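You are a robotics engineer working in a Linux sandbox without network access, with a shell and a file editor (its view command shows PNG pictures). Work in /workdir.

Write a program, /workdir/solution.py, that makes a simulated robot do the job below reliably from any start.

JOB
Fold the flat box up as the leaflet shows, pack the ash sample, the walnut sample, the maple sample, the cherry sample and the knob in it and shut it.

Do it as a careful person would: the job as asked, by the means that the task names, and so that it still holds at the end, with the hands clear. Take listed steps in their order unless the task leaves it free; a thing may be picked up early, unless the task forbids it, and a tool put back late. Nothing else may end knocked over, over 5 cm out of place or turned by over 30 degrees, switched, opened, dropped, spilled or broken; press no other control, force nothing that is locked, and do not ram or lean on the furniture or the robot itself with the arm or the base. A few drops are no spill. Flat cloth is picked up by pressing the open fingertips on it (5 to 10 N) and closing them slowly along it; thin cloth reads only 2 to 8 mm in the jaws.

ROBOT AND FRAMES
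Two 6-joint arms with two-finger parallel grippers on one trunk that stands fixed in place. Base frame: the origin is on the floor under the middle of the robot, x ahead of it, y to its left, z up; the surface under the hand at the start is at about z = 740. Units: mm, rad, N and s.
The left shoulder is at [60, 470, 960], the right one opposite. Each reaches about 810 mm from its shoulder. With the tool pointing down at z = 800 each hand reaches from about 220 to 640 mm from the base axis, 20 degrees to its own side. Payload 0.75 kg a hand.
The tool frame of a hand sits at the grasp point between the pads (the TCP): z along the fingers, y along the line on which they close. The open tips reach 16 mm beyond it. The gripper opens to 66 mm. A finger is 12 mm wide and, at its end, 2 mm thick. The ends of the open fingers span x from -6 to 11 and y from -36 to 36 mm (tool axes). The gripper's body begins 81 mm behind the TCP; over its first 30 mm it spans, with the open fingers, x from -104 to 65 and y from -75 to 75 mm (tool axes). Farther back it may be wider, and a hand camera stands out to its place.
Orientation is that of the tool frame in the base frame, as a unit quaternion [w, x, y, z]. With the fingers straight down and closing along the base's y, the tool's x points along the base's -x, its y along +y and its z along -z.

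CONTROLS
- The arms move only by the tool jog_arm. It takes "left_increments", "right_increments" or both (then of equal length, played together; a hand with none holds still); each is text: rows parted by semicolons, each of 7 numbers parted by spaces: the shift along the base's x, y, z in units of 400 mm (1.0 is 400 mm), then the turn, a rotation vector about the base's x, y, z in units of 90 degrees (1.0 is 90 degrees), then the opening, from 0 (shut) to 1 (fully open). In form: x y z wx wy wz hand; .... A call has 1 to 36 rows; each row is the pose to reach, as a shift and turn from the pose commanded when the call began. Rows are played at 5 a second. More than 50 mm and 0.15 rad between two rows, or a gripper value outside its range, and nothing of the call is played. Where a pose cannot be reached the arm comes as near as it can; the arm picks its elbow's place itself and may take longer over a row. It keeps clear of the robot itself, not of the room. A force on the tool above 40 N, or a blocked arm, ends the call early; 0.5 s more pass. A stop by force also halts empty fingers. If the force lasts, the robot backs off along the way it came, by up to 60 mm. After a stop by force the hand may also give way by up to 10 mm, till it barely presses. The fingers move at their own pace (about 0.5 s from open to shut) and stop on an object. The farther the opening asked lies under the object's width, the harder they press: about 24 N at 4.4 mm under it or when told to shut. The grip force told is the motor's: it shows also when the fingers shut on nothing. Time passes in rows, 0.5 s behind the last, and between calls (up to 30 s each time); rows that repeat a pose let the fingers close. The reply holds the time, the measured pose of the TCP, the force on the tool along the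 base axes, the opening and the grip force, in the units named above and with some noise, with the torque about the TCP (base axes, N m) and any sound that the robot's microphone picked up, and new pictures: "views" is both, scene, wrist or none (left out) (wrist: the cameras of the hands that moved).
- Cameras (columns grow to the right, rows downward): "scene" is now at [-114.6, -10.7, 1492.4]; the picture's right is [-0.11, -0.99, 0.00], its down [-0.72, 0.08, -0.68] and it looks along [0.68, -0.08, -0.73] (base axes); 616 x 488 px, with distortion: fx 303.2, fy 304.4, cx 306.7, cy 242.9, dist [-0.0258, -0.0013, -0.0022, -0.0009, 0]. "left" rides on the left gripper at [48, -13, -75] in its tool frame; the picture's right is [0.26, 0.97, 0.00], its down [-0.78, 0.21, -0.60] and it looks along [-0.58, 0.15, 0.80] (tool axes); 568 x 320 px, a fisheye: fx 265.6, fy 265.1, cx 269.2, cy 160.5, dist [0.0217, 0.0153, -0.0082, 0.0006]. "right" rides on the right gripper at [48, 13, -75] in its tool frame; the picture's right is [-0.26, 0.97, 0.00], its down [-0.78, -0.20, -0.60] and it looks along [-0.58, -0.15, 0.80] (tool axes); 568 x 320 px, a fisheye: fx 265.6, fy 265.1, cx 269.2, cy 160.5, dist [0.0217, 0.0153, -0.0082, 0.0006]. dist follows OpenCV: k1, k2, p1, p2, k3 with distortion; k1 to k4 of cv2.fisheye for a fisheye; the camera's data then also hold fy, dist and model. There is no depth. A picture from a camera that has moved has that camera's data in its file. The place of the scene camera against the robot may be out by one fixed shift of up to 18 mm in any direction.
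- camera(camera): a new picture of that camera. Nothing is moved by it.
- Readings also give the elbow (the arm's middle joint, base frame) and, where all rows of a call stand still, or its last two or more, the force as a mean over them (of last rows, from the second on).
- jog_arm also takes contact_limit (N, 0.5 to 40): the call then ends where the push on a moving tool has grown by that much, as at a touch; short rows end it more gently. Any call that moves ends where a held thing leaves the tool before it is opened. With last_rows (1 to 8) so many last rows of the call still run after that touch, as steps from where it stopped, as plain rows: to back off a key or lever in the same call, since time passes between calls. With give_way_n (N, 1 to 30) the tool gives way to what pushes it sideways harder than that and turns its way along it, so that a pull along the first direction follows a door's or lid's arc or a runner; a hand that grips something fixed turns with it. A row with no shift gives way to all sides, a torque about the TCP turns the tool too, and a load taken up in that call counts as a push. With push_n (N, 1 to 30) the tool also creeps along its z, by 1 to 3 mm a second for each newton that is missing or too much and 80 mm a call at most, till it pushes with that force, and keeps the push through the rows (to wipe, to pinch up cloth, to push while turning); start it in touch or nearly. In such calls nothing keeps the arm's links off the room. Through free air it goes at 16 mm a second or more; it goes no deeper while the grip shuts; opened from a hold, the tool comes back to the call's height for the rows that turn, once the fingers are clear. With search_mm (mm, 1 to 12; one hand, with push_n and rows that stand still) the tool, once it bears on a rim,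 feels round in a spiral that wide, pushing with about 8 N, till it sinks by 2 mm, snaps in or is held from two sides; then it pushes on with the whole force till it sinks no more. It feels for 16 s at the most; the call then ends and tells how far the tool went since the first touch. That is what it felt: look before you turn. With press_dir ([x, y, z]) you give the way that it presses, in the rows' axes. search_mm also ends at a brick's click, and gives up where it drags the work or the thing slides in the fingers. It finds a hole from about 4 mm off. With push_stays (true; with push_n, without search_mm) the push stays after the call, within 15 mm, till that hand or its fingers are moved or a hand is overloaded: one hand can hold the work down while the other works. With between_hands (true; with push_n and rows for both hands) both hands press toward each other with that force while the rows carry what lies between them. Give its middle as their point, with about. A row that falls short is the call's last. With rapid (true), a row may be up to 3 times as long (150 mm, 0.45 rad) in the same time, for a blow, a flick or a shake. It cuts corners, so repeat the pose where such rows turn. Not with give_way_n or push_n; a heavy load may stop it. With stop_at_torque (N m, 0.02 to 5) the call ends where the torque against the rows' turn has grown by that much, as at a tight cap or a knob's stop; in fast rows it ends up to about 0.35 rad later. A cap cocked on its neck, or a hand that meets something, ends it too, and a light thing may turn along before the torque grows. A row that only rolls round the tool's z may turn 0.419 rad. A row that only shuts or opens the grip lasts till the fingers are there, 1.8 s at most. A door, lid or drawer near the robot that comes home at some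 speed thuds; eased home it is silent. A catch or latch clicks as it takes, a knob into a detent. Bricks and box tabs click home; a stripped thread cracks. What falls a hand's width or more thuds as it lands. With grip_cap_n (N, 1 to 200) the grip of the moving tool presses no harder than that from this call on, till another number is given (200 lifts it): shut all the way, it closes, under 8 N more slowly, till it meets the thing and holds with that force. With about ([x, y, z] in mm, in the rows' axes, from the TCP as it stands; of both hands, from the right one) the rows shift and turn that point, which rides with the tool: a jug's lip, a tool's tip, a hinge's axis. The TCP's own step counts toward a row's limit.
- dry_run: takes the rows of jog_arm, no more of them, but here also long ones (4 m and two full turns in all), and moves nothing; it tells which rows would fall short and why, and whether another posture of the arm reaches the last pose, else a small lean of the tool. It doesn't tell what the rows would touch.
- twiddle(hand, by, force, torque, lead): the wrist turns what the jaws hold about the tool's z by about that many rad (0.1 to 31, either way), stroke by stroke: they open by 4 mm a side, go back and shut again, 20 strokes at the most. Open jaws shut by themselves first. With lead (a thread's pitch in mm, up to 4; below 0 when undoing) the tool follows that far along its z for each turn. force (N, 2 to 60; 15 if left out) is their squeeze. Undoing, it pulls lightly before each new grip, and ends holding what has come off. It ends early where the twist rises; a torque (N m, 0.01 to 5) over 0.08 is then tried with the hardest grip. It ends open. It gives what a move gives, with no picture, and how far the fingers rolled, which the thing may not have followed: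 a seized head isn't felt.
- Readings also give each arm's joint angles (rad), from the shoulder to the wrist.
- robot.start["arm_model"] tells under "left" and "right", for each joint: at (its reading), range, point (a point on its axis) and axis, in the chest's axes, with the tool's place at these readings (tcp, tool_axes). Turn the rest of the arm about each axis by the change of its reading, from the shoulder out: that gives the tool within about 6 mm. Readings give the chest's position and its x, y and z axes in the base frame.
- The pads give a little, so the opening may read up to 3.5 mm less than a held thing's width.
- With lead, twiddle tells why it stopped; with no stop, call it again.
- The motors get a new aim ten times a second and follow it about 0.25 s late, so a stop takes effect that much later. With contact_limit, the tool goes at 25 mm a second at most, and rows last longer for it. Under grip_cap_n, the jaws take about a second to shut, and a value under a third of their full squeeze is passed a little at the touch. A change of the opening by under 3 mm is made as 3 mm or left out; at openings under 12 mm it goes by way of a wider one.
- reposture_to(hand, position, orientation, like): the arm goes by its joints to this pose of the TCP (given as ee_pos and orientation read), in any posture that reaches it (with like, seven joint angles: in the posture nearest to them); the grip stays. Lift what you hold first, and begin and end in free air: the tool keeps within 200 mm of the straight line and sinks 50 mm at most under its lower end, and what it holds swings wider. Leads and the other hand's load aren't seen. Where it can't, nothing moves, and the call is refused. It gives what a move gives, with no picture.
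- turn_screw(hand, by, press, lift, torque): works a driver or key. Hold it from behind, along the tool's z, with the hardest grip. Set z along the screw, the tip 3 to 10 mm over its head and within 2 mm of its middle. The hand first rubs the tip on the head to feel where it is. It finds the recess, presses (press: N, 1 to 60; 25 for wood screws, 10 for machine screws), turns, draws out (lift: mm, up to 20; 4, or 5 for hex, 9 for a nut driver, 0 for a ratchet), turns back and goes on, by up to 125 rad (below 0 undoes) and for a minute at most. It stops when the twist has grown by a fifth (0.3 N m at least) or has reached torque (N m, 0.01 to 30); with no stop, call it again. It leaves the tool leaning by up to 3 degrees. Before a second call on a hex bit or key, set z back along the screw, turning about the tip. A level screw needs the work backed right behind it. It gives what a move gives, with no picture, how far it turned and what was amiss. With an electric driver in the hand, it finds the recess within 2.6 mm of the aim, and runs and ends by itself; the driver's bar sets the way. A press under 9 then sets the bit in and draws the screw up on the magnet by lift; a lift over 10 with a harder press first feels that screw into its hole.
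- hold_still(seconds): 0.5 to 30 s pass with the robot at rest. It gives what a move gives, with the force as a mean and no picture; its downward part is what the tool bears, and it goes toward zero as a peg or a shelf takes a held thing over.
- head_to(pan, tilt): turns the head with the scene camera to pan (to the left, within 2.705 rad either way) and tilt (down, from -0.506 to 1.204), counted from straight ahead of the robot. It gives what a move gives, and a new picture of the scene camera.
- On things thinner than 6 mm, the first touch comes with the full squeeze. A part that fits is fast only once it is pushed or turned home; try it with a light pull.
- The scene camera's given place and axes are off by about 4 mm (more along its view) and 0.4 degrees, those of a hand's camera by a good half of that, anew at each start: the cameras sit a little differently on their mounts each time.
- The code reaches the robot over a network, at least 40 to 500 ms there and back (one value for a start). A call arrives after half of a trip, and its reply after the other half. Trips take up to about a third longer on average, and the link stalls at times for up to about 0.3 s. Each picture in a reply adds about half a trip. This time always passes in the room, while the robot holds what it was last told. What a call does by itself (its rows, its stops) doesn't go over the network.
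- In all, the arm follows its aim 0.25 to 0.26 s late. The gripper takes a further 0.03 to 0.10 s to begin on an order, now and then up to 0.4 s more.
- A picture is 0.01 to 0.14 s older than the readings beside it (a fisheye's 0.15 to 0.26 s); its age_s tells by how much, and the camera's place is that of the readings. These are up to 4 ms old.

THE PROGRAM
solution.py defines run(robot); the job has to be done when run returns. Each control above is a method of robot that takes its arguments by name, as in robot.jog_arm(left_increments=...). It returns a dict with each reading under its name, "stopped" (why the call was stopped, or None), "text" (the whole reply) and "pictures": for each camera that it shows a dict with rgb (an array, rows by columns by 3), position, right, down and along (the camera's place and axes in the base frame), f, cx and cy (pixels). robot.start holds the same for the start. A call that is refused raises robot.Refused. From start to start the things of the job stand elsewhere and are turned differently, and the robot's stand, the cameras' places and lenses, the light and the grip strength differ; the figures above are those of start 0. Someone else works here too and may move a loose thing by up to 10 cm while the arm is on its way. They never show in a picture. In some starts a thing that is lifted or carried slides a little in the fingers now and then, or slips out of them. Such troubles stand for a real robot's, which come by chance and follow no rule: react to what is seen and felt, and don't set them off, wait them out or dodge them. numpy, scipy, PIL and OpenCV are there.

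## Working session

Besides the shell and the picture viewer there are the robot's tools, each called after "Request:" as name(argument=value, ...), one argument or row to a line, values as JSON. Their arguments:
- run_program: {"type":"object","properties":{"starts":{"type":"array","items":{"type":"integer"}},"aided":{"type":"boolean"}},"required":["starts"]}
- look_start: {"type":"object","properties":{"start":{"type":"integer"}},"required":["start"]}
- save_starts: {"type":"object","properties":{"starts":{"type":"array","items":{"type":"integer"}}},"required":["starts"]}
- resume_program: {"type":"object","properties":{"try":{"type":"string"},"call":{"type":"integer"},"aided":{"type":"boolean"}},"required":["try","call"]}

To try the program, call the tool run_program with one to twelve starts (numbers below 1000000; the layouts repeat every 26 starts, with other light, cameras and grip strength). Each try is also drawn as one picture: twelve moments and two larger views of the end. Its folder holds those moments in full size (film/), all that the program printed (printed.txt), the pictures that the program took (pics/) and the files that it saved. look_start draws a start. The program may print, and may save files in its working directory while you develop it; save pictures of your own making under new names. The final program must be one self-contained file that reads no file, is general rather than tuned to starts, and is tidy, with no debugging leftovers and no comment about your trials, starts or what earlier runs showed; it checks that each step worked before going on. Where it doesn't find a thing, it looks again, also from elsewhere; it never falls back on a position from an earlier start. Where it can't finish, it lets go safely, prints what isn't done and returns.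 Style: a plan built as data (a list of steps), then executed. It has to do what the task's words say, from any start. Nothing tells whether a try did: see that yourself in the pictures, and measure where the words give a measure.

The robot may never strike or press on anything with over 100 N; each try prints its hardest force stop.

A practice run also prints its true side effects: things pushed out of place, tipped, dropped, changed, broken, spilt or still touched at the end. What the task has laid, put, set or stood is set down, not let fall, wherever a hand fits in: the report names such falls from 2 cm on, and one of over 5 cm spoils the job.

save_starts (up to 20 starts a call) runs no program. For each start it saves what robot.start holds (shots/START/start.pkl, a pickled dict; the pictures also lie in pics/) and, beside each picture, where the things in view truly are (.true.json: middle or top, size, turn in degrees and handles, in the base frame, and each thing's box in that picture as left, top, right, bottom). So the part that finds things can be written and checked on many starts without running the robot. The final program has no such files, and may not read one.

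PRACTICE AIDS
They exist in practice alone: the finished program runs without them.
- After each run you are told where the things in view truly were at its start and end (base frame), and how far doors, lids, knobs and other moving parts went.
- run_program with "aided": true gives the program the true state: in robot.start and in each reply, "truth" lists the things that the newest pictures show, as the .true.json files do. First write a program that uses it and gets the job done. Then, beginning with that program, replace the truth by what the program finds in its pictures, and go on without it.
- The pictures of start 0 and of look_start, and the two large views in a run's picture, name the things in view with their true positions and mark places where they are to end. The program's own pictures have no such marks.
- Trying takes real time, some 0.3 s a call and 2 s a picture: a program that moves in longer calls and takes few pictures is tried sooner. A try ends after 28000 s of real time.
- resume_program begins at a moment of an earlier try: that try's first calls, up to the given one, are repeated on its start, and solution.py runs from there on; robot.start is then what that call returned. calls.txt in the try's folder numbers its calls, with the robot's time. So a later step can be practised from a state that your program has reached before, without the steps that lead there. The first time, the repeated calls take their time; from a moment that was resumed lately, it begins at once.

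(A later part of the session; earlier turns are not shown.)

```bash
cd /workdir && wc -l src/* && cat src/p4.py
```

```text
  108 src/dev.py
  223 src/p1.py
  269 src/p2.py
  264 src/p3.py
  499 src/p4.py
  524 src/p5.py
 1887 total


# ---------------------------------------------------------------- moves that all steps use

THINGS = {f"{wood} sample": [(70, 48, 0, 18)] for wood in ("ash", "walnut", "maple", "cherry")}
THINGS["knob"] = [(24, 24, 0, 15), (33.5, 33.5, 15, 22)]
REST = {name: inverse(name, np.array([330, 330 * side, 916.0]), pointing(0))
        for name, side in SIDE.items()}

Station = namedtuple("Station", "pose mover")
Hold = namedtuple("Hold", "hand point lean roll gap force")


def on_corner(point, axes):
    """Where a leaning fingertip's middle is when its lower corner is at the point."""
    return np.array(point, float) + Z * 6.5 * abs(axes[2, 0])


class Job:
    """The robot, and what it knows of the things on the table."""

    def __init__(self, robot):
        self.robot, self.box = robot, Box()
        self.things = {name: Thing(name, tiers) for name, tiers in THINGS.items()}
        self.rig = Rig(robot, self.box)
        self.left, self.right = self.rig.hands
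        self.play = self.rig.play
        self.scene_errors = np.zeros(6)
        self.whites = {name: [] for name in ("scene", *SIDE)}
        self.station = self.hold = None

    def view(self, hand=None):
        name = hand.name if hand else "scene"
        picture = self.robot.camera(camera=name)["pictures"][name]
        return View(picture, hand, self.scene_errors, self.whites[name])

    def look(self, *hands, bent=()):
        """Finds the box anew, from the scene camera and these hands' cameras. The angles of
        the creases that have just been bent may be far from what is expected."""
        box, views = self.box, [self.view(hand) for hand in (None, *hands)]
        for panel in bent:
            hinge_angle(views, box, panel, np.arange(-40, 131, 5))
        angles = [(box.angles, name, 6 if name in bent else 3)
                  for name, angle in box.angles.items() if angle]
        for moved in (False, True):
            if moved:
                search(views[:1], box, around(box, 120), 8, box.pose[2] + np.arange(-40, 41, 5))
            agree, disagree = adjust(views, box, pose_unknowns(box) + angles, (16, 8, 4, 3))
            if agree.sum() > 40 + 2 * disagree.sum():
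                return
        raise Setback("the box is not to be seen")

    def in_place(self, margin=1.0):
        """Whether the box is near enough to its station."""
        off = self.box.pose - self.station.pose
        return norm(off[:2]) < 7 * margin and abs(off[2]) < 2.5 * margin

    def hover(self, hand, point, axes, gap, finger=0, height=70):
        """Brings a hand over a point of the box, and makes sure that the box is still there."""
        before = self.box.at(*point)
        hand.swing(point + Z * height, axes, gap, finger)
        self.play(settle=True)
        self.look(hand)
        if norm(self.box.at(*point) - before) > 20:
            raise Setback("the box has moved")

    def descend(self, hand, point, axes=None, finger=0, **options):
        """Down to 4 mm over a point in stages, so that the arm's sag is taken out."""
        for height, step in ((12, 20), (4, 4)):
            hand.line(point + Z * height, axes, finger=finger, step=step)
            self.play(settle=True, **options)

    def steady(self, hand, **options):
        """Plays a hand's rows, which end in free air, and corrects it till it rests on its aim."""
        self.play(settle=True, **options)
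        for _ in range(3):
            if 1.8 < norm(hand.now() - hand.aim()[0]) < 9:
                hand.line()
                self.play(settle=True, **options)

    def push(self, hand, point, force, **how):
        """Queues a move with a force, against which the other hand braces the box."""
        holder = getattr(self, self.hold.hand)
        hand.line(point, force=force, **how)
        holder.line(force=-force * [1, 1, 0] - Z * self.hold.force,
                    rows=len(hand.rows) - len(holder.rows))

    def press(self, hand, point, axes, gap, force):
        point = on_corner(point, axes)
        self.descend(hand, point, axes)
        hand.line(point, gap=gap, step=2)
        hand.line(force=-Z * force, rows=3)
        self.play()
        if abs(hand.now()[2] - point[2]) > 8:
            raise Setback(f"the {hand.name} hand does not bear on the {hand.body.name}")

    def ease(self, hand):
        """Takes the force off the fingertips where they are."""
        hand.line(np.r_[hand.now()[:2], hand.aim()[0][2]], force=NO_FORCE, rows=2)

    def slide(self, hands, pose, force):
        """Drags the body on which the hands press to a pose."""
        grips = [(hand, np.r_[hand.now()[:2], hand.aim()[0][2]], hand.aim()[1]) for hand in hands]
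        hands[0].body.pose[:] = pose
        rows = max(norm(point - hand.aim()[0]) for hand, point, _ in grips) / 10
        for hand, point, axes in grips:
            hand.line(force=(0.4 * unit(point - hand.aim()[0]) - Z) * force, rows=2)
            hand.line(point, axes, step=12, rows=max(rows, 2))
        self.play()
        for _ in range(4):
            if any(norm((hand.now() - point)[:2]) > 2.5 for hand, point, _ in grips):
                for hand in hands:
                    hand.line(force=np.r_[hand.push()[:2], -force], rows=2)
                self.play()
        for hand in hands:
            self.ease(hand)
            hand.by(Z * 70, step=15)
        self.play()

    def withdraw(self, *hands):
        """The hands rise and go to their sides of the table; one that holds the box goes last."""
        holder = self.hold and self.hold.hand
        for hand in sorted(hands or self.rig.hands, key=lambda hand: hand.name == holder):
            hand.body = self.box
            if hand.name == holder:
                self.ease(hand)
                self.hold = None
            if norm(hand.q - REST[hand.name]) > 0.01:
                hand.by(Z * max(0, 95 - hand.aim()[0][2]), force=NO_FORCE, step=15)
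                hand.sweep(REST[hand.name], FULL_GAP)
                self.play(settle=True, grip_cap_n=200)

    def recover(self):
        """Lets go, backs both hands out of whatever they were doing, and starts them afresh."""
        holder = self.hold and self.hold.hand
        self.hold = None
        for hand in self.rig.hands:
            hand.rows, hand.body = [], self.box
        for hand in sorted(self.rig.hands, key=lambda hand: hand.name == holder):
            hand.q, hand.gap, hand.force = hand.measured, hand.width, NO_FORCE
            hand.line(gap=min(hand.width + 14, FULL_GAP), rows=4)
            try:
                hand.by(-hand.aim()[1][:, 2] * 50, step=8)
                hand.by(Z * 50, step=12)
            except Setback:
                pass
            self.play(grip_cap_n=200)
        self.withdraw()
        self.rig.home()
        self.withdraw()

    def prepare(self, station, hold):
        """Sees that the box is at its station, held as the next step needs it."""
        if station is None or (station, hold) == (self.station, self.hold) and self.in_place(2):
            return
        margin = 2 if station == self.station else 1
        self.station = station
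        self.withdraw()
        self.look()
        for attempt in range(5):
            if self.in_place(margin + attempt / 4):
                break
            station.mover(self, station.pose)
            self.withdraw()
            self.look()
        else:
            raise Setback("the box does not stay where it is put")
        if hold:
            hand = getattr(self, hold.hand)
            axes = leaning(X, Y * SIDE[hold.hand], hold.lean, 0, hold.roll)
            self.hover(hand, np.array(hold.point), axes, hold.gap)
            self.hold = hold
            self.press(hand, hold.point, axes, hold.gap, hold.force)

    def expect(self, panel, least, most=130):
        angle = self.box.angles[panel]
        if not least <= angle <= most:
            raise Setback(f"the {panel} stands at {angle:.0f} degrees")


def touching(hand, point):
    """The most upright orientation in which a hand reaches a point, or None."""
    radial = heading(point - hand.body.local(shoulder(hand.name)))
    return next((pointing(radial, tilt) for tilt in range(0, 53, 2)
                 if hand.reaches(point, pointing(radial, tilt))), None)


def drag(job, pose):
    """Slides the blank under the fingertips. It takes both hands to turn it truly, but the
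    right one may have to bring it within reach of the left first."""
    grips = [(job.right, np.array([0, -60, 3.0]), leaning(X, Y, 0, 0, -1), FULL_GAP)]
    if norm(job.box.pose[:2] - pose[:2]) < 100:
        grips = [(hand, point, touching(hand, point), 10) for hand, point in
                 ((job.right, np.array([0, -170, 3.0])), (job.left, np.array([0, 115, 3.0])))]
    for hand, point, axes, gap in grips:
        if axes is None:
            raise Setback("the blank is out of reach")
        job.hover(hand, point, axes, gap)
        job.press(hand, point, axes, gap, 10)
    job.slide([grip[0] for grip in grips], pose, 10)


def tow(job, pose, hand, point, axes):
    """Slides the box by a standing wall."""
    job.hover(hand, point, axes, 40)
    hand.line(point, axes, step=12)
    hand.line(gap=0, rows=3)
    job.play(2)
    job.box.pose[:] = pose
    hand.line(point, axes, step=10)
    job.play(settle=True)
    hand.line(rows=2)
    hand.line(gap=33, rows=3)
    hand.by(Z * 65, step=15)
    job.play()


def tow_by_side(job, pose):
    tow(job, pose, job.right, np.array([-92.5, -10, 30]), leaning(X, -Y, 15, 0, -1))


def tow_by_front(job, pose):
    tow(job, pose, job.left, np.array([0, 88, 25.0]), leaning(Y, X, 0))


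# ---------------------------------------------------------------- calibrating

def viewpoints(hand, random):
    """Varied joint angles, each safe to go to from the last, at which the hand sees the blank."""
    for _ in range(20000):
        target = np.array([random.uniform(-90, 90), random.uniform(-260, 140), 0])
        azimuth = heading(target - hand.body.local(shoulder(hand.name))) + random.uniform(-70, 70)
        axes = pointing(azimuth, random.uniform(-15, 50), random.uniform(-170, 170))
        sight = axes @ unit(np.array([-0.35, 0, 0.9]))
        point = target - sight * random.uniform(150, 320) - axes @ [45, 0, -91]
        if sight[2] > -0.6 or not hand.reaches(point, axes):
            continue
        q = hand.solve(point, axes)
        if abs(q[3]) < 1.6 and np.abs(q - hand.q).max() < 2.2:
            x, y, z = np.vstack([hand.outline(a, FULL_GAP)[0] for a in np.linspace(q, hand.q, 8)[:-1]]).T
            if x.min() > 200 and x.max() < 620 and z.min() > TABLE + 55:
                yield q


def find_blank(job):
    view, box = job.view(), job.box
    search([view], box, [(250, 630), (-450, 80)], 14, np.arange(-72, 73, 6))
    agree, disagree = adjust([view], box, pose_unknowns(box, 30, 10), (16, 8, 4, 3))
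    if agree[0] < 100 + 2 * disagree[0]:
        raise Setback("the blank is not to be seen")
    return view


def calibrate(job):
    """Finds the errors of both arms and all cameras from many looks at the blank's outline."""
    box, random = job.box, np.random.default_rng(job.rig.calls)
    job.rig.home()
    job.rig.take(job.robot.head_to(pan=random.uniform(-0.1, 0.1), tilt=0.9))
    views = [find_blank(job)]
    for hand, other in (job.rig.hands[::-1], job.rig.hands):
        other.sweep(inverse(other.name, np.array([330, 520 * SIDE[other.name], 1050]), pointing(0)), FULL_GAP)
        job.play()
        good = []
        for _, q in zip(range(14), viewpoints(hand, random)):
            hand.sweep(q, FULL_GAP)
            job.play(3)
            view = job.view(hand)
            good += [view] * int(align(view, box))
            if len(good) == 8:
                break
        else:
            raise Setback(f"the {hand.name} hand's camera does not find the blank")
        views += good
        hand.sweep(inverse(hand.name, np.array([330, 330 * SIDE[hand.name], 1050]), pointing(0)), FULL_GAP)
        job.play()
    job.withdraw()
    before = box.pose.copy()
    find_blank(job)
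    if norm(box.pose - before) > 3:
        raise Setback("the blank has moved")
    unknowns = [(job.scene_errors, *doubt) for doubt in enumerate(SCENE_DOUBT)]
    unknowns += [(hand.errors, *doubt) for hand in job.rig.hands for doubt in enumerate(ARM_DOUBT)]
    agree, disagree = adjust(views, box, pose_unknowns(box, 30, 5) + unknowns, (6, 8, 4, 3))
    if agree.sum() < 4 * disagree.sum():
        raise Setback("the cameras do not agree")


# ---------------------------------------------------------------- the samples and the knob

SLOTS = [(x, 305, -90) for x in (325, 397, 469, 541, 613)]      # where they wait


def still_there(job, view, thing):
    known = thing.pose.copy()
    score = search([view], thing, around(thing, 6), 3, known[2:], [job.box])
    thing.pose[:] = known
    return score > 0.5


def find_things(job):
    """Finds all things that are not packed: first where they were, else anywhere."""
    job.withdraw()
    job.look()
    things = [thing for thing in job.things.values() if not thing.packed]
    views = [job.view()]
    for closer in (None, (430, 60), (430, 260), (380, -60)):
        if closer:
            tcp = np.array([*closer, 1000.0])
            job.left.sweep(inverse("left", tcp, pointing(-20, 10, 0)), FULL_GAP)
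            job.play(2)
            views.append(job.view(job.left))
        found = [thing for thing in things if thing.seen and still_there(job, views[0], thing)]
        for thing in things:
            yaws = [0] if thing.round else np.arange(-90, 90, 15)
            if thing not in found and search(views, thing, [(250, 680), (-330, 370)], 6, yaws,
                                             [job.box] + found) > 0.55:
                found.append(thing)
        if len(found) == len(things):
            break
    else:
        raise Setback(f"the {[t for t in things if t not in found][0].name} is not to be seen")
    if not any(thing.seen for thing in things):
        tell_woods_apart(views[0], [thing for thing in things if not thing.round])
    for thing in things:
        thing.seen = True


def tell_woods_apart(view, samples):
    """Walnut is the darkest; of the others cherry has the deepest colour and maple the palest."""
    woods = []
    for sample in samples:
        pixels = np.rint(view.project(sample.surface())).astype(int)
        colours = view.rgb[pixels[:, 1], pixels[:, 0]]
        red, _, blue = np.median(colours[np.argsort(colours[:, 2])[:len(colours) // 2]], axis=0)
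        woods.append((red, blue / red, sample.pose.copy()))
    walnut, *others = sorted(woods, key=lambda wood: wood[0])
    cherry, ash, maple = sorted(others, key=lambda wood: wood[1])
    for sample, wood in zip(samples, (ash, walnut, maple, cherry)):
        sample.pose[:] = wood[2]


def grip_point(thing):
    return Z * (12 if thing.round else 7)


def choose_grip(job, thing, most_tilt):
    """Turns the thing's axes so that the left hand can point along them, and returns the most
    upright orientation that it reaches with its fingers clear of everything else."""
    hand, point, yaw = job.left, grip_point(thing), thing.pose[2]
    hand.body = thing
    radial = heading(thing.at(0, 0) - shoulder("left"))
    others = np.vstack([body.rims()[0] for body in (job.box, *job.things.values())
                        if body is not thing])
    yaws = radial + np.array([0, -30, 30, -60, 60, -90]) if thing.round else [
        radial + wrap(yaw - radial, 180)]
    for tilt in range(0, most_tilt + 1, 5):
        for thing.pose[2] in yaws:
            axes = pointing(0, tilt)
            if hand.reaches(point, axes):
                gripper = hand.outline(hand.solve(point, axes), thing.width + 18)[0]
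                if cKDTree(gripper).query(others)[0].min() > 3:
                    return axes
    thing.pose[2] = yaw
    return None


def sight(job, hand, point, axes, gap):
    """Brings a hand over its thing and measures the thing's pose from there."""
    thing = hand.body
    hand.swing(point + Z * 70 + axes[:, 0] * 25, axes, gap)
    job.play(2, settle=True)
    views = [job.view(hand)]
    yaws = thing.pose[2] + (np.zeros(1) if thing.round else np.arange(-15, 16, 5))
    if search(views, thing, around(thing, 24), 3, yaws, [job.box]) < 0.45:
        raise Setback(f"the {thing.name} has moved")
    adjust(views, thing, pose_unknowns(thing, 4, 0.01 if thing.round else 5), (10, 6, 4))


def take(job, thing, axes):
    """Grips a thing with the left hand; returns where on it the fingertips have come to be."""
    hand, point = job.left, grip_point(thing)
    sight(job, hand, point, axes, thing.width + 18)
    hand.line(point + Z * thing.height, axes, step=15)
    job.steady(hand)
    hand.line(point + Z * 3, step=6)
    job.play()
    if hand.now()[2] > point[2] + 9:
        raise Setback(f"the fingers do not get past the {thing.name}")
    hand.line(point, step=3)
    hand.line(gap=thing.width - 8, rows=3)
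    job.play(2)
    check_grip(hand, thing)
    return hand.now() * [1, 0, 1]


def holds(hand, thing):
    return abs(hand.width - thing.width + 1) < 4.5


def check_grip(hand, thing):
    if not holds(hand, thing):
        raise Setback(f"the {thing.name} is not in the fingers")


def put(job, thing, grip, axes, pose, floor, lift):
    """Carries the thing in the left hand to a pose, lowers it till it bears, and lets go."""
    hand = job.left
    hand.by(Z * (grip[2] + lift - hand.aim()[0][2]), step=12)
    lift += thing.floor - floor
    thing.pose[:], thing.floor = pose, floor
    hand.line(grip + Z * lift, axes, step=20)
    job.play(settle=True, loaded=True)
    for height in [h for h in (42, 24) if h < lift]:
        check_grip(hand, thing)
        hand.line(grip + Z * height, step=9)
        job.steady(hand, loaded=True)
        if hand.now()[2] > grip[2] + height + 6:
            raise Setback(f"something is in the way of the {thing.name}")
    for height in (12, 4, -1):
        check_grip(hand, thing)
        if hand.now()[2] < hand.aim()[0][2] + 5:
            hand.line(grip + Z * height, step=4)
            job.play(loaded=True)
    hand.line(np.r_[hand.aim()[0][:2], hand.now()[2]], gap=thing.width + 5, rows=3)
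    job.play()
    hand.by(Z * (lift + 10), step=15)
    job.play()


def move(job, thing, axes, pose, floor, lift):
    """Moves a thing to a pose; after a setback it goes back to where it lay."""
    grip = take(job, thing, axes)
    origin = thing.pose.copy()
    try:
        put(job, thing, grip, axes, pose, floor, lift)
    except Setback:
        if holds(job.left, thing):
            job.left.rows, job.left.q = [], job.left.measured
            put(job, thing, grip, axes, origin, TABLE, lift)
        thing.floor = TABLE
        raise


def pull(job, hand, thing, pose):
    """Slides a thing that cannot be gripped where it lies."""
    hand.body, point = thing, Z * thing.height
    for measured in (False, True):
        axes = touching(hand, point)
        if axes is None:
            raise Setback(f"the {thing.name} is out of reach")
        if not measured:
            sight(job, hand, point, axes, FULL_GAP)
    hand.line(point + Z * 30, axes, thing.width / 2, step=15)
    job.press(hand, point, axes, thing.width / 2, 10)
    job.slide([hand], pose, 10)


def free_slots(job, thing):
    others = [other for other in job.things.values() if other is not thing]
    return [slot for slot in SLOTS
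            if all(np.any(np.abs(other.pose - slot)[:2] > (58, 80)) for other in others)]


def set_aside(job):
    """Puts the samples and the knob in a row at the left end of the table."""
    for _ in range(2 * len(SLOTS) + 1):
        find_things(job)
        things = list(job.things.values())
        waiting = sorted((thing for thing in things if thing.pose[1] < SLOTS[0][1] - 20),
                         key=lambda thing: norm(thing.at(0, 0) - shoulder("left")))
        if not waiting:
            return
        for thing in waiting:
            free, axes = free_slots(job, thing), choose_grip(job, thing, 30)
            if free and axes is not None:
                move(job, thing, axes, free[0], TABLE, 36)
                break
        else:
            _, y, yaw = waiting[0].pose
            if y < 5:
                pull(job, job.right, waiting[0], (480, 20, yaw))
            else:
                pull(job, job.left, waiting[0], (520, 190, yaw - wrap(yaw + 30, 180) / 2))
    raise Setback("the table is not clear")


def pack(job, name, place):
    thing, box = job.things[name], job.box
    find_things(job)
    if not job.in_place(2):
        raise Setback("the box has moved")
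    axes = choose_grip(job, thing, 15)
    if axes is None:
        x, y, _ = min(free_slots(job, thing) or SLOTS, key=lambda slot: abs(slot[0] - thing.pose[0]))
        pull(job, job.left, thing, (x, y, thing.pose[2] - wrap(thing.pose[2] + 90, 180) / 2))
        raise Setback(f"the {name} could not be gripped where it lay")
    u, v, yaw = place
    move(job, thing, axes, (*box.at(u, v)[:2], box.pose[2] + yaw), TABLE + 3, 68)
    thing.packed = True
```

```bash
cd /workdir && cat src/p5.py
```

```text
# ---------------------------------------------------------------- folding

SPRING_BACK, ELASTIC = 0.61, 14.5     # a crease keeps this share of its bend beyond this angle
UPRIGHT = leaning(Y, X, 0, -3)        # the left hand at the front wall


def rest_after(bend):
    return max(0, SPRING_BACK * (bend - ELASTIC))


class Crease:
    """The inner face of one finger bends a panel about a crease that lies on the table, while
    the other hand holds the box against the push. tool gives the orientation for each angle."""

    def __init__(self, job, hand, place, outward, length, tool):
        self.job, self.hand = job, hand
        self.hinge, self.outward, self.length = np.array([*place, 1.5]), outward, length
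        self.tool, self.finger = tool, np.sign(tool(0)[:, 1] @ outward)
        self.rest, self.torque, self.squeeze = 0, 140, 7

    def at(self, angle, radius):
        """A point of the panel's outer face."""
        return self.hinge + radius * raised(self.outward, angle) - 1.5 * raised(self.outward, angle + 90)

    def tip(self):
        """How far outside the crease and how far over it the fingertip is."""
        tip = self.hand.now(self.finger) - on_corner(self.hinge, self.hand.aim()[1])
        return np.array([tip @ self.outward, tip[2]])

    def push(self, point, force, angle=0, **how):
        axes = self.tool(angle)
        self.job.push(self.hand, on_corner(point, axes), force, axes=axes, finger=self.finger, **how)

    def slipped(self):
        """Whether the finger has run on ahead, with no card to stop it."""
        return (self.hand.aim()[0] - self.hand.now()) @ self.outward > 14

    def force(self, angle):
        """What bends the crease, and presses the edge against the finger so that it holds."""
        bending = self.torque / self.length * np.clip((angle - self.rest) / ELASTIC, 0, 1)
        inward = bending * cos(angle) / max(sin(angle), 0.02) + np.interp(angle, [30, 70], [7, 0])
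        return (bending * raised(self.outward, angle + 90)
                - np.clip(inward, 0, self.squeeze) * raised(self.outward, angle))

    def engage(self, rest, creases=1):
        """Brings the finger down outside the panel, which rests at an angle."""
        self.rest = rest if rest >= 20 else 0
        start = self.overlapping(rest) + self.outward * 14 if self.rest else self.at(0, self.length + 6)
        axes = self.tool(self.rest)
        self.job.hover(self.hand, on_corner(start, axes), axes, FULL_GAP, self.finger, 45)
        self.job.descend(self.hand, on_corner(start, axes), axes, self.finger)
        if not self.rest:
            self.lift(creases)

    def lift(self, creases):
        """Raises the panel's edge off the table by friction, till so many creases in a row keep
        enough of the bend for the finger to get under it."""
        for self.squeeze in (7.5, 9, 8, 10):
            first, most = self.rest, 0
            under = Z * self.length * sin(first)
            self.push(self.at(0, self.length + 6), -4 * Z, step=2)
            self.push(self.at(0, self.length), -self.outward * (self.squeeze + 3) - 3 * Z, step=2)
            self.job.play(2)
            out, up = self.tip()
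            if abs(out - self.length) > 10:
                raise Setback("the finger does not meet the edge of the card")
            if not first:
                self.hinge += self.outward * np.clip(out + 0.7 - self.length, -2, 2) + Z * (up + 1.5) / 2
            for stage in np.reshape([1, 2, 3, 4.5, 6, 8, 10, 12, 14, *range(17, 69, 3)], (-1, 3)):
                for angle in first + stage:
                    self.push(self.at(angle, self.length - 0.7) - under, self.force(angle), step=3)
                self.job.play()
                if self.slipped():
                    break
                most = heading(self.tip() + [0, 1.5 + under[2]])
                self.rest = max(self.rest, rest_after(most - (creases - 1) * 20))
                if self.rest > 11:
                    break
            self.push(self.at(most, self.length + 15) + Z * 5, NO_FORCE, step=4)
            for angle in np.linspace(most, 0, 5)[1:]:
                self.push(self.at(angle, self.length + 15) + Z * 3, NO_FORCE, step=6)
            self.job.play()
            if self.rest > 11:
                return
        if self.rest < 6:
            raise Setback("the edge of the card slips off the finger")

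    def overlapping(self, angle):
        """Where the fingertip is when the panel, at this angle, bears on the finger's face."""
        overlap = min(self.length * sin(self.rest) - 1, 14)
        if angle <= 90:
            return self.at(angle, self.length) - Z * overlap
        return self.at(angle, self.length - overlap)

    def angle(self):
        tip = self.tip()
        if tip[0] > 1.5:
            return np.degrees(np.arccos(min(1, (tip[0] - 1.5) / self.length)))
        return (heading(tip) + np.degrees(np.arcsin(1.5 / norm(tip)))) % 360

    def follow(self, angle, force, step):
        self.push(self.overlapping(angle), force, angle, step=step,
                  gap=np.interp(angle, [60, 100], [FULL_GAP, 30]))

    def bend(self, most):
        """In stages, learning the crease's torque from how far the finger falls behind."""
        stages = [a for a in (25, 35, 45, 55, 65, 78, 90, 105, 120, 135, 150) if self.rest + 1 < a < most - 5]
        start = self.rest
        for end in [self.rest + 1, *stages, most]:
            for angle in np.linspace(start, end, int((end - start) / 5) + 2)[1:]:
                self.follow(angle, self.force(angle), 4)
            self.job.play()
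            if start == self.rest and self.slipped():
                raise Setback("the finger has not got under the card")
            start = end
            if end > 45:
                self.torque += np.clip(np.radians(end - self.angle()) * self.length ** 2 / 4, -50, 50)

    def bear_down(self, most):
        for _ in range(6):
            short = most - self.angle()
            if short < 1.5:
                break
            force = self.hand.force + raised(self.outward, most + 90) * np.clip(short, 2, 5)
            self.push(self.overlapping(most), force, most, rows=3)
            self.job.play(2)
        return self.angle()

    def let_back(self, most):
        end = rest_after(most) - 22
        for angle in np.linspace(most, end, 10)[1:]:
            self.follow(angle, self.hand.force * 0.6 * (angle > end), 6)
        self.hand.by(Z * 60, step=15)
        self.job.play()


def fold_panel(job, panel, place, most, least, roll, lean=(0, 0), toe=(-3, -3)):
    """The right hand raises a side, a wing or the flap, and bends it far enough to stand."""
    box, (_, hinge, outward, outline) = job.box, PANELS[panel]
    length = ((np.array(outline) - hinge) @ outward).max()
    outward, along = np.array([*outward, 0.0]), np.abs([*outward[::-1], 0.0])

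    def tool(angle):
        return leaning(outward, -along, np.interp(angle, [50, 90], lean), np.interp(angle, [90, 130], toe), roll)

    crease = Crease(job, job.right, hinge + place * along[:2], outward, length, tool)
    job.look(bent=[panel])
    crease.engage(box.angles[panel])
    crease.bend(most)
    box.angles[panel] = rest_after(crease.bear_down(most))
    crease.let_back(most)
    ears = [name for name in PANELS if PANELS[name][0] == panel]
    box.angles.update(dict.fromkeys(ears, -32.0))
    job.look(job.left, job.right, bent=[panel, *ears])
    job.expect(panel, least)


def fold_ear(job, hand, panel, roll, most=170):
    """The fingers close over the corner between an ear and its side till both lie together."""
    hand, box = getattr(job, hand), job.box
    side, hinge, along, _ = PANELS[panel]
    outward, along = np.array([*PANELS[side][2], 0.0]), np.array([*along, 0.0])

    def astride(angle, radius, back=0):
        up, out = raised(outward, box.angles[side]), raised(outward, box.angles[side] - 90)
        fingers = -up * cos(12) - along * sin(12)
        inward = -out * cos(angle / 2) - along * sin(angle / 2)
        reach = max(5, (9.4 if roll > 0 else 14.8) - 20 * (fingers @ inward))
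        corner = outward * 91.5 + [*hinge, 1.5] + up * 30
        return (corner + inward * (radius * sin(angle / 2) - 1.5 * cos(angle / 2) - reach - back),
                frame(fingers, roll * np.cross(fingers, inward)),
                min(FULL_GAP, 2 * radius * cos(angle / 2) + 3 * sin(angle / 2)))

    def radius(angle):
        return np.interp(angle, [0, 60, 110, 150], [32, 36, 46, 52])

    job.hover(hand, *astride(-45, 34, 10))
    hand.line(*astride(-45, 34, 10), step=12)
    job.play(settle=True)
    for angle in (-35, *range(-20, 141, 10), most - 10, most, most):
        hand.line(*astride(angle, radius(angle)), step=6)
        if angle in (40, 100, 140):
            job.play()
    job.play()
    for angle in range(150, 79, -10):
        hand.line(*astride(angle, min(radius(angle), 40), 2), step=8)
    hand.by(Z * 60, step=12)
    job.play()
    box.angles[panel] = rest_after(most)
    job.look(hand, bent=[panel])
    job.expect(panel, 65)


def on_inner_wall(front, rolled, radius, off):
    """A point off the inner wall's outer face, for the front wall's angle and how far the inner
    wall is rolled over against it."""
    return (np.array([0, 91.5, 1.5]) + 51 * raised(Y, front) + 7.5 * raised(Y, front + min(rolled * 0.78, 97))
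            + radius * raised(Y, front + rolled) - off * raised(Y, front + rolled + 90))


def behind_inner_wall(front, rolled, radius):
    """Where the tip of an upright finger is that pushes the inner wall, radius from its crease."""
    if front + rolled >= 90:
        return on_inner_wall(front, rolled, radius, 1.5)
    return on_inner_wall(front, rolled, 48.5, 1.5) - Z * (48.5 - radius)


def look_at_front(job, *hands):
    """The front wall's angle, and how far the inner wall is rolled over against it."""
    angles = job.box.angles
    job.look(*hands, bent=["front wall", "wall top"])
    return angles["front wall"], angles["wall top"] + angles["inner wall"]


def raise_front_wall(job):
    """Lifts the inner wall's edge and pushes on till the front wall has been upright."""
    front, rolled = look_at_front(job)
    if front > 35:
        return
    crease = Crease(job, job.left, (0, 144.5), Y, 54, lambda angle: UPRIGHT)
    crease.engage(min(front + rolled, 45), creases=2)
    crease.bend(55)
    for front in range(5, 91, 5):
        crease.push(behind_inner_wall(front, np.interp(front, [0, 50], [55, 38]), 35),
                    -Y * np.interp(front, [0, 45], [4, 2]), step=5,
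                    gap=np.interp(front, [45, 80], [FULL_GAP, 30]))
        if front % 30 == 0:
            job.play()
    for front in (80, 65, 50, 35):
        crease.push(behind_inner_wall(front, 20, 35), NO_FORCE, step=8)
    job.left.by(Z * 70, step=15)
    job.play()
    job.box.angles.update({"front wall": 47.0, "wall top": 14.0, "inner wall": 10.0})
    look_at_front(job, job.left)
    job.expect("front wall", 35)


def crease_wall_top(job):
    """Two creases lie close together at the top, and the outer one has to give first. Only a
    push close to them favours it."""
    hand, finger = job.left, np.sign(UPRIGHT[1, 1])
    front, rest = look_at_front(job)
    start = behind_inner_wall(front, rest, 13) + Y * 16
    job.hover(hand, start, UPRIGHT, FULL_GAP, finger)
    hand.line(start, UPRIGHT, finger=finger, step=12)
    job.steady(hand)
    for angle in np.linspace(front, 90, 10):
        job.push(hand, behind_inner_wall(angle, np.interp(angle, [front, 70], [rest, rest + 15]), 13),
                 -Y * np.interp(angle, [front, 70], [1, 4]), finger=finger, step=5)
    job.play()
    for rolled in np.linspace(rest + 20, 125, 10):
        inward, down = [np.interp(rolled, [45, 105], span) for span in ((9, 2), (9, 14))]
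        job.push(hand, behind_inner_wall(90, rolled, 13), -Y * inward - Z * down, gap=50,
                 finger=finger, rows=2)
    job.play(2)
    pressed = hand.now(finger)
    for front, rolled in [(90, a) for a in (110, 90, 70, 55)] + [(a, 50) for a in (75, 60, 45, 35)]:
        job.push(hand, behind_inner_wall(front, rolled, 13), hand.force * 0.5 * (front > 60),
                 finger=finger, step=5)
    hand.by(Z * 70, step=15)
    job.play()
    if not 38 < pressed[2] < 53:
        raise Setback("the top of the front wall has not given")
    job.box.angles.update({"front wall": 47.0, "wall top": 50.0, "inner wall": 12.0})
    look_at_front(job, hand)
    job.expect("wall top", 38)


def roll_inner_wall(job):
    """The back of one finger rolls the inner wall over the ears; then both pinch it home."""
    hand, finger = job.left, -np.sign(UPRIGHT[1, 1])
    front, rest = look_at_front(job)
    start = on_inner_wall(front, rest, 35, 18)
    job.hover(hand, start, UPRIGHT, FULL_GAP, finger, 50)
    hand.line(start, UPRIGHT, finger=finger, step=15)
    job.play(settle=True)
    for angle in np.linspace(front, 90, 10):
        hand.line(on_inner_wall(angle, rest + 12, 35, 3.5), force=-2 * Y, finger=finger, step=5)
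    job.play()
    for rolled in np.linspace(rest + 18, 150, 14):
        hand.line(on_inner_wall(90, rolled, np.interp(rolled, [100, 150], [35, 45]), 1.5), gap=50,
                  force=-4 * Z, finger=finger, step=4)
    job.play()
    for gap, height in ((40, 11), (32, 9), (24, 7), (16, 6), (0, 6), (0, 6)):
        hand.line(np.array([0, 93 - max(gap, 10.5) / 2, height]), gap=gap, force=-6 * Z, rows=2)
        job.play(2)
    pinched = hand.width
    hand.line(np.array([0, 72, 8.0]), gap=60, force=NO_FORCE, rows=4)
    job.play(2)
    hand.by(Z * 70, step=15)
    job.play()
    if not 6 < pinched < 14:
        raise Setback("the inner wall does not lie against the front wall")
    job.box.angles.update({"front wall": 90.0, "wall top": 72.0, "inner wall": 108.0})


def lock_tabs(job):
    """Pushes the inner wall down between the fingers till both tabs click, and flattens its top."""
    hand, point, axes = job.left, np.array([0, 89, 16.0]), leaning(Y, X, 0, 3)
    if job.rig.clicks < 2:
        job.hover(hand, point, axes, 35, height=58)
        job.descend(hand, point - Z * 4, axes)
        hand.line(gap=0, rows=2)
        job.play(5, grip_cap_n=12)
        for force in (5, 10, 15, 20, 25):
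            if job.rig.clicks < 2 and hand.now()[2] > 7:
                hand.line(hand.now(), force=-Z * force, rows=2)
                job.play(2)
        hand.line(hand.now(), force=NO_FORCE, rows=2)
        hand.line(gap=35, rows=3)
        job.play(2, grip_cap_n=200)
        hand.by(Z * 70, step=15)
        job.play()
    if job.rig.clicks < 2:
        raise Setback("the tabs have not both clicked")
    point, axes = np.array([0, 86, 54.0]), leaning(X, Y, 0)
    job.hover(hand, point, axes, FULL_GAP, height=35)
    job.press(hand, point, axes, FULL_GAP, 15)
    job.ease(hand)
    hand.by(Z * 40, step=10)
    job.play()
    job.box.angles.update({"wall top": 88.0, "inner wall": 92.0})


# ---------------------------------------------------------------- the lid

def on_lid(back, lid, distance, off=0):
    """A point of the lid at a distance from its crease, or off it toward the inside."""
    return (np.array([0, -91.5, 1.5]) + 51.3 * raised(-Y, back) + distance * raised(-Y, back + lid)
            + off * raised(-Y, back + lid + 90))


def behind_lid(axes, back, lid, distance):
    """Where the fingertips are when their corners bear on the lid's outside."""
    return on_lid(back, lid, distance, -1.5) - axes[:, 0] * 5 * np.clip(
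        3 * axes[:, 0] @ raised(-Y, back + lid + 90), -1, 1)


def lift_lid(job):
    """Pulls the lid up by its flap, so that the back crease keeps it clear of the table."""
    hand = job.right

    def on_flap(back):
        flap = raised(-Y, back + np.interp(back, [0, 30], [85, 72]))
        return (on_lid(back, 0, 172.8) + 22 * (flap - X), frame(X - flap, np.cross(flap, X)))

    point, axes = on_flap(0)
    job.hover(hand, point - axes[:, 2] * 60, axes, 40, height=0)
    hand.line(point, axes)
    hand.line(gap=0, rows=3)
    job.play(2)
    for back in range(3, 64, 3):
        hand.line(*on_flap(back), force=2 * raised(-Y, back) + raised(-Y, back + 90), step=12)
    job.play()
    for back in range(63, 29, -4):
        hand.line(*on_flap(back), force=NO_FORCE, step=15)
    hand.line(gap=50, rows=3)
    hand.by(-hand.aim()[1][:, 2] * 60, step=15)
    job.play()
    job.box.angles.update({"back wall": 16.0, "lid": 1.0, "flap": 73.0})
    job.withdraw(hand)
    job.look(hand, bent=["back wall"])
    job.expect("back wall", 11)


def push_lid_up(job):
    """The fingers go under the lid's end and push till the back wall is upright. They slide
    outward as they go, since pushing toward the box would buckle the lid's crease."""
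    hand, axes = job.right, leaning(X, -Y, 57)
    rest = job.box.angles["back wall"] + 0.77 * job.box.angles["lid"]

    def under(back, overlap):
        return on_lid(back, 0, 173.7, -1.5) - overlap * raised(-Y, max(back, 45.5)) - axes[:, 0] * 5

    start = np.maximum(under(rest - 8, 28), [-np.inf, -np.inf, 36])
    job.hover(hand, start - Y * 100, axes, 50, height=50)
    hand.line(start - Y * 60, axes, step=25)
    job.play(settle=True)
    hand.line(start, step=10)
    path = [(under(back, np.interp(back, [rest, 99], [28, 14])), back)
            for back in np.arange(99, max(rest, 22) - 3, -3)[::-1]]
    for point, back in path:
        hand.line(point, force=raised(-Y, back), step=12)
    job.play()
    return path


def raise_back_wall(job):
    hand = job.right
    for point, back in push_lid_up(job)[::-2]:
        hand.line(point, force=NO_FORCE, step=20)
    hand.by(-Y * 60, step=20)
    job.play()
    job.box.angles.update({"back wall": 32.0, "lid": 1.0})
    job.look(bent=["back wall"])
    job.expect("back wall", 22)


def shut_lid(job):
    """The right hand swings the lid down, and the left one tucks its flap in on the way."""
    left, right = job.left, job.right

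    def lower(lid, down=0, step=8):
        axes = leaning(X, -Y, np.interp(lid, [20, 70], [57, 45]))
        right.line(behind_lid(axes, 90, lid, 100 + lid / 20), axes, step=step,
                   force=raised(-Y, 90 + lid) - Z * down)

    def before_flap(lid, flap):
        return on_lid(90, lid, 173.2) + 27 * raised(-Y, 90 + lid + flap) - 4.5 * raised(-Y, 180 + lid + flap)

    push_lid_up(job)
    for lid in (8, *range(12, 37, 3), *range(39, 56, 2)):
        lower(lid, step=10)
    job.play()
    job.ease(left)
    job.hold = None
    left.line(np.array([0, 112, 80.0]))
    job.play(settle=True)
    for lid in range(57, 73, 2):
        lower(lid)
    job.play()
    for flap in (70, 80, 90, 100, 108):
        left.line(before_flap(71, flap), force=-3 * Y * (flap > 75), step=4)
    job.play(2)
    for lid in range(72, 81):
        lower(lid, 2, 20)
        left.line(before_flap(lid, 108) + Z * (lid - 71) * 0.4, step=20)
    job.play(2)
    left.line(np.array([0, 110, 75.0]), force=NO_FORCE)
    job.play()
    for lid in range(81, 90):
        lower(lid, 2, 20)
    job.play(2)
    right.by(Z * 40 - Y * 30, force=NO_FORCE)
    job.play()
    job.withdraw()
    job.box.angles.update({"back wall": 89.0, "lid": 90.0, "flap": 90.0})
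    job.look(bent=["lid"])
    job.expect("lid", 84)


# ---------------------------------------------------------------- the plan

ATTEMPTS = 4

# Where the box has to be for both arms to reach its parts, and how it gets there.
FOR_NEAR_SIDE = Station((435, -55, 0), drag)
FOR_FAR_SIDE = Station((378, -72, -4), tow_by_side)
FOR_FRONT = Station((412, 42, 0), tow_by_side)
FOR_LID = Station((418, 120, -1), tow_by_front)

# How one hand presses the box on the table while the other works.
BASE_FAR = Hold("left", (45, 20, 3), 38, 1, 66, 20)
BASE_NEAR = Hold("left", (-35, 20, 3), 35, 1, 40, 20)
BASE_BACK = Hold("right", (0, -35, 3), 40, 1, 0, 20)
BASE_MIDDLE = Hold("left", (0, 10, 3), 18, 1, 66, 12)
LID_NEAR = Hold("left", (-30, -200, 3), 40, -1, 40, 20)
LID_FAR = Hold("left", (35, -200, 3), 40, -1, 20, 20)
LID_MIDDLE = Hold("left", (0, -190, 3), 40, -1, 40, 20)
FRONT_WALL = Hold("left", (0, 88, 54), 50, 1, 60, 8)

Step = namedtuple("Step", "title station hold action details", defaults=[{}])

PLAN = [
    Step("calibrate the arms", None, None, calibrate),
    Step("clear a place to fold", None, None, set_aside),
    Step("fold the near side", FOR_NEAR_SIDE, BASE_FAR, fold_panel,
         dict(panel="near side", place=5, most=158, least=72, roll=-1, lean=(0, 35))),
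    Step("fold the near back ear", FOR_NEAR_SIDE, BASE_FAR, fold_ear,
         dict(hand="right", panel="near back ear", roll=-1)),
    Step("fold the far side", FOR_FAR_SIDE, BASE_NEAR, fold_panel,
         dict(panel="far side", place=5, most=158, least=72, roll=1, lean=(12, 35))),
    Step("fold the far back ear", FOR_FAR_SIDE, BASE_NEAR, fold_ear,
         dict(hand="right", panel="far back ear", roll=1)),
    Step("fold the far front ear", FOR_FRONT, BASE_BACK, fold_ear,
         dict(hand="left", panel="far front ear", roll=1)),
    Step("fold the near front ear", FOR_FRONT, BASE_BACK, fold_ear,
         dict(hand="left", panel="near front ear", roll=-1)),
    Step("raise the front wall", FOR_FRONT, BASE_BACK, raise_front_wall),
    Step("crease the top of the front wall", FOR_FRONT, BASE_BACK, crease_wall_top),
    Step("roll the inner wall over the ears", FOR_FRONT, BASE_BACK, roll_inner_wall),
    Step("lock the tabs", FOR_FRONT, BASE_BACK, lock_tabs),
    Step("fold the far wing", FOR_LID, LID_NEAR, fold_panel,
         dict(panel="far wing", place=-215, most=171, least=80, roll=1, lean=(12, 30))),
    Step("fold the near wing", FOR_LID, LID_FAR, fold_panel,
         dict(panel="near wing", place=-215, most=171, least=80, roll=-1, lean=(0, 30))),
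    Step("fold the flap", FOR_LID, LID_MIDDLE, fold_panel,
         dict(panel="flap", place=0, most=160, least=70, roll=-1, toe=(-3, -30))),
    Step("lift the lid", FOR_LID, BASE_MIDDLE, lift_lid),
    Step("raise the back wall", FOR_LID, BASE_MIDDLE, raise_back_wall),
    Step("pack the ash sample", FOR_LID, None, pack, dict(name="ash sample", place=(-42, -45, -90))),
    Step("pack the walnut sample", FOR_LID, None, pack, dict(name="walnut sample", place=(42, -45, -90))),
    Step("pack the maple sample", FOR_LID, None, pack, dict(name="maple sample", place=(-42, 35, -90))),
    Step("pack the cherry sample", FOR_LID, None, pack, dict(name="cherry sample", place=(42, 35, -90))),
    Step("pack the knob", FOR_LID, None, pack, dict(name="knob", place=(0, -5, 0))),
    Step("shut the lid", FOR_LID, FRONT_WALL, shut_lid),
]


def carry_out(job, step):
    """Tries a step a few times; returns whether it worked."""
    for _ in range(ATTEMPTS):
        try:
            job.prepare(step.station, step.hold)
            step.action(job, **step.details)
            return True
        except (Setback, job.robot.Refused) as trouble:
            print(f"{step.title}: {trouble}")
            try:
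                job.recover()
            except (Setback, job.robot.Refused) as trouble:
                print(f"backing out: {trouble}")
    return False


def run(robot):
    job = Job(robot)
    for number, step in enumerate(PLAN):
        if not carry_out(job, step):
            print("Not done:", "; ".join(left.title for left in PLAN[number:]))
            return
    print("The box is folded, packed and shut.")
```

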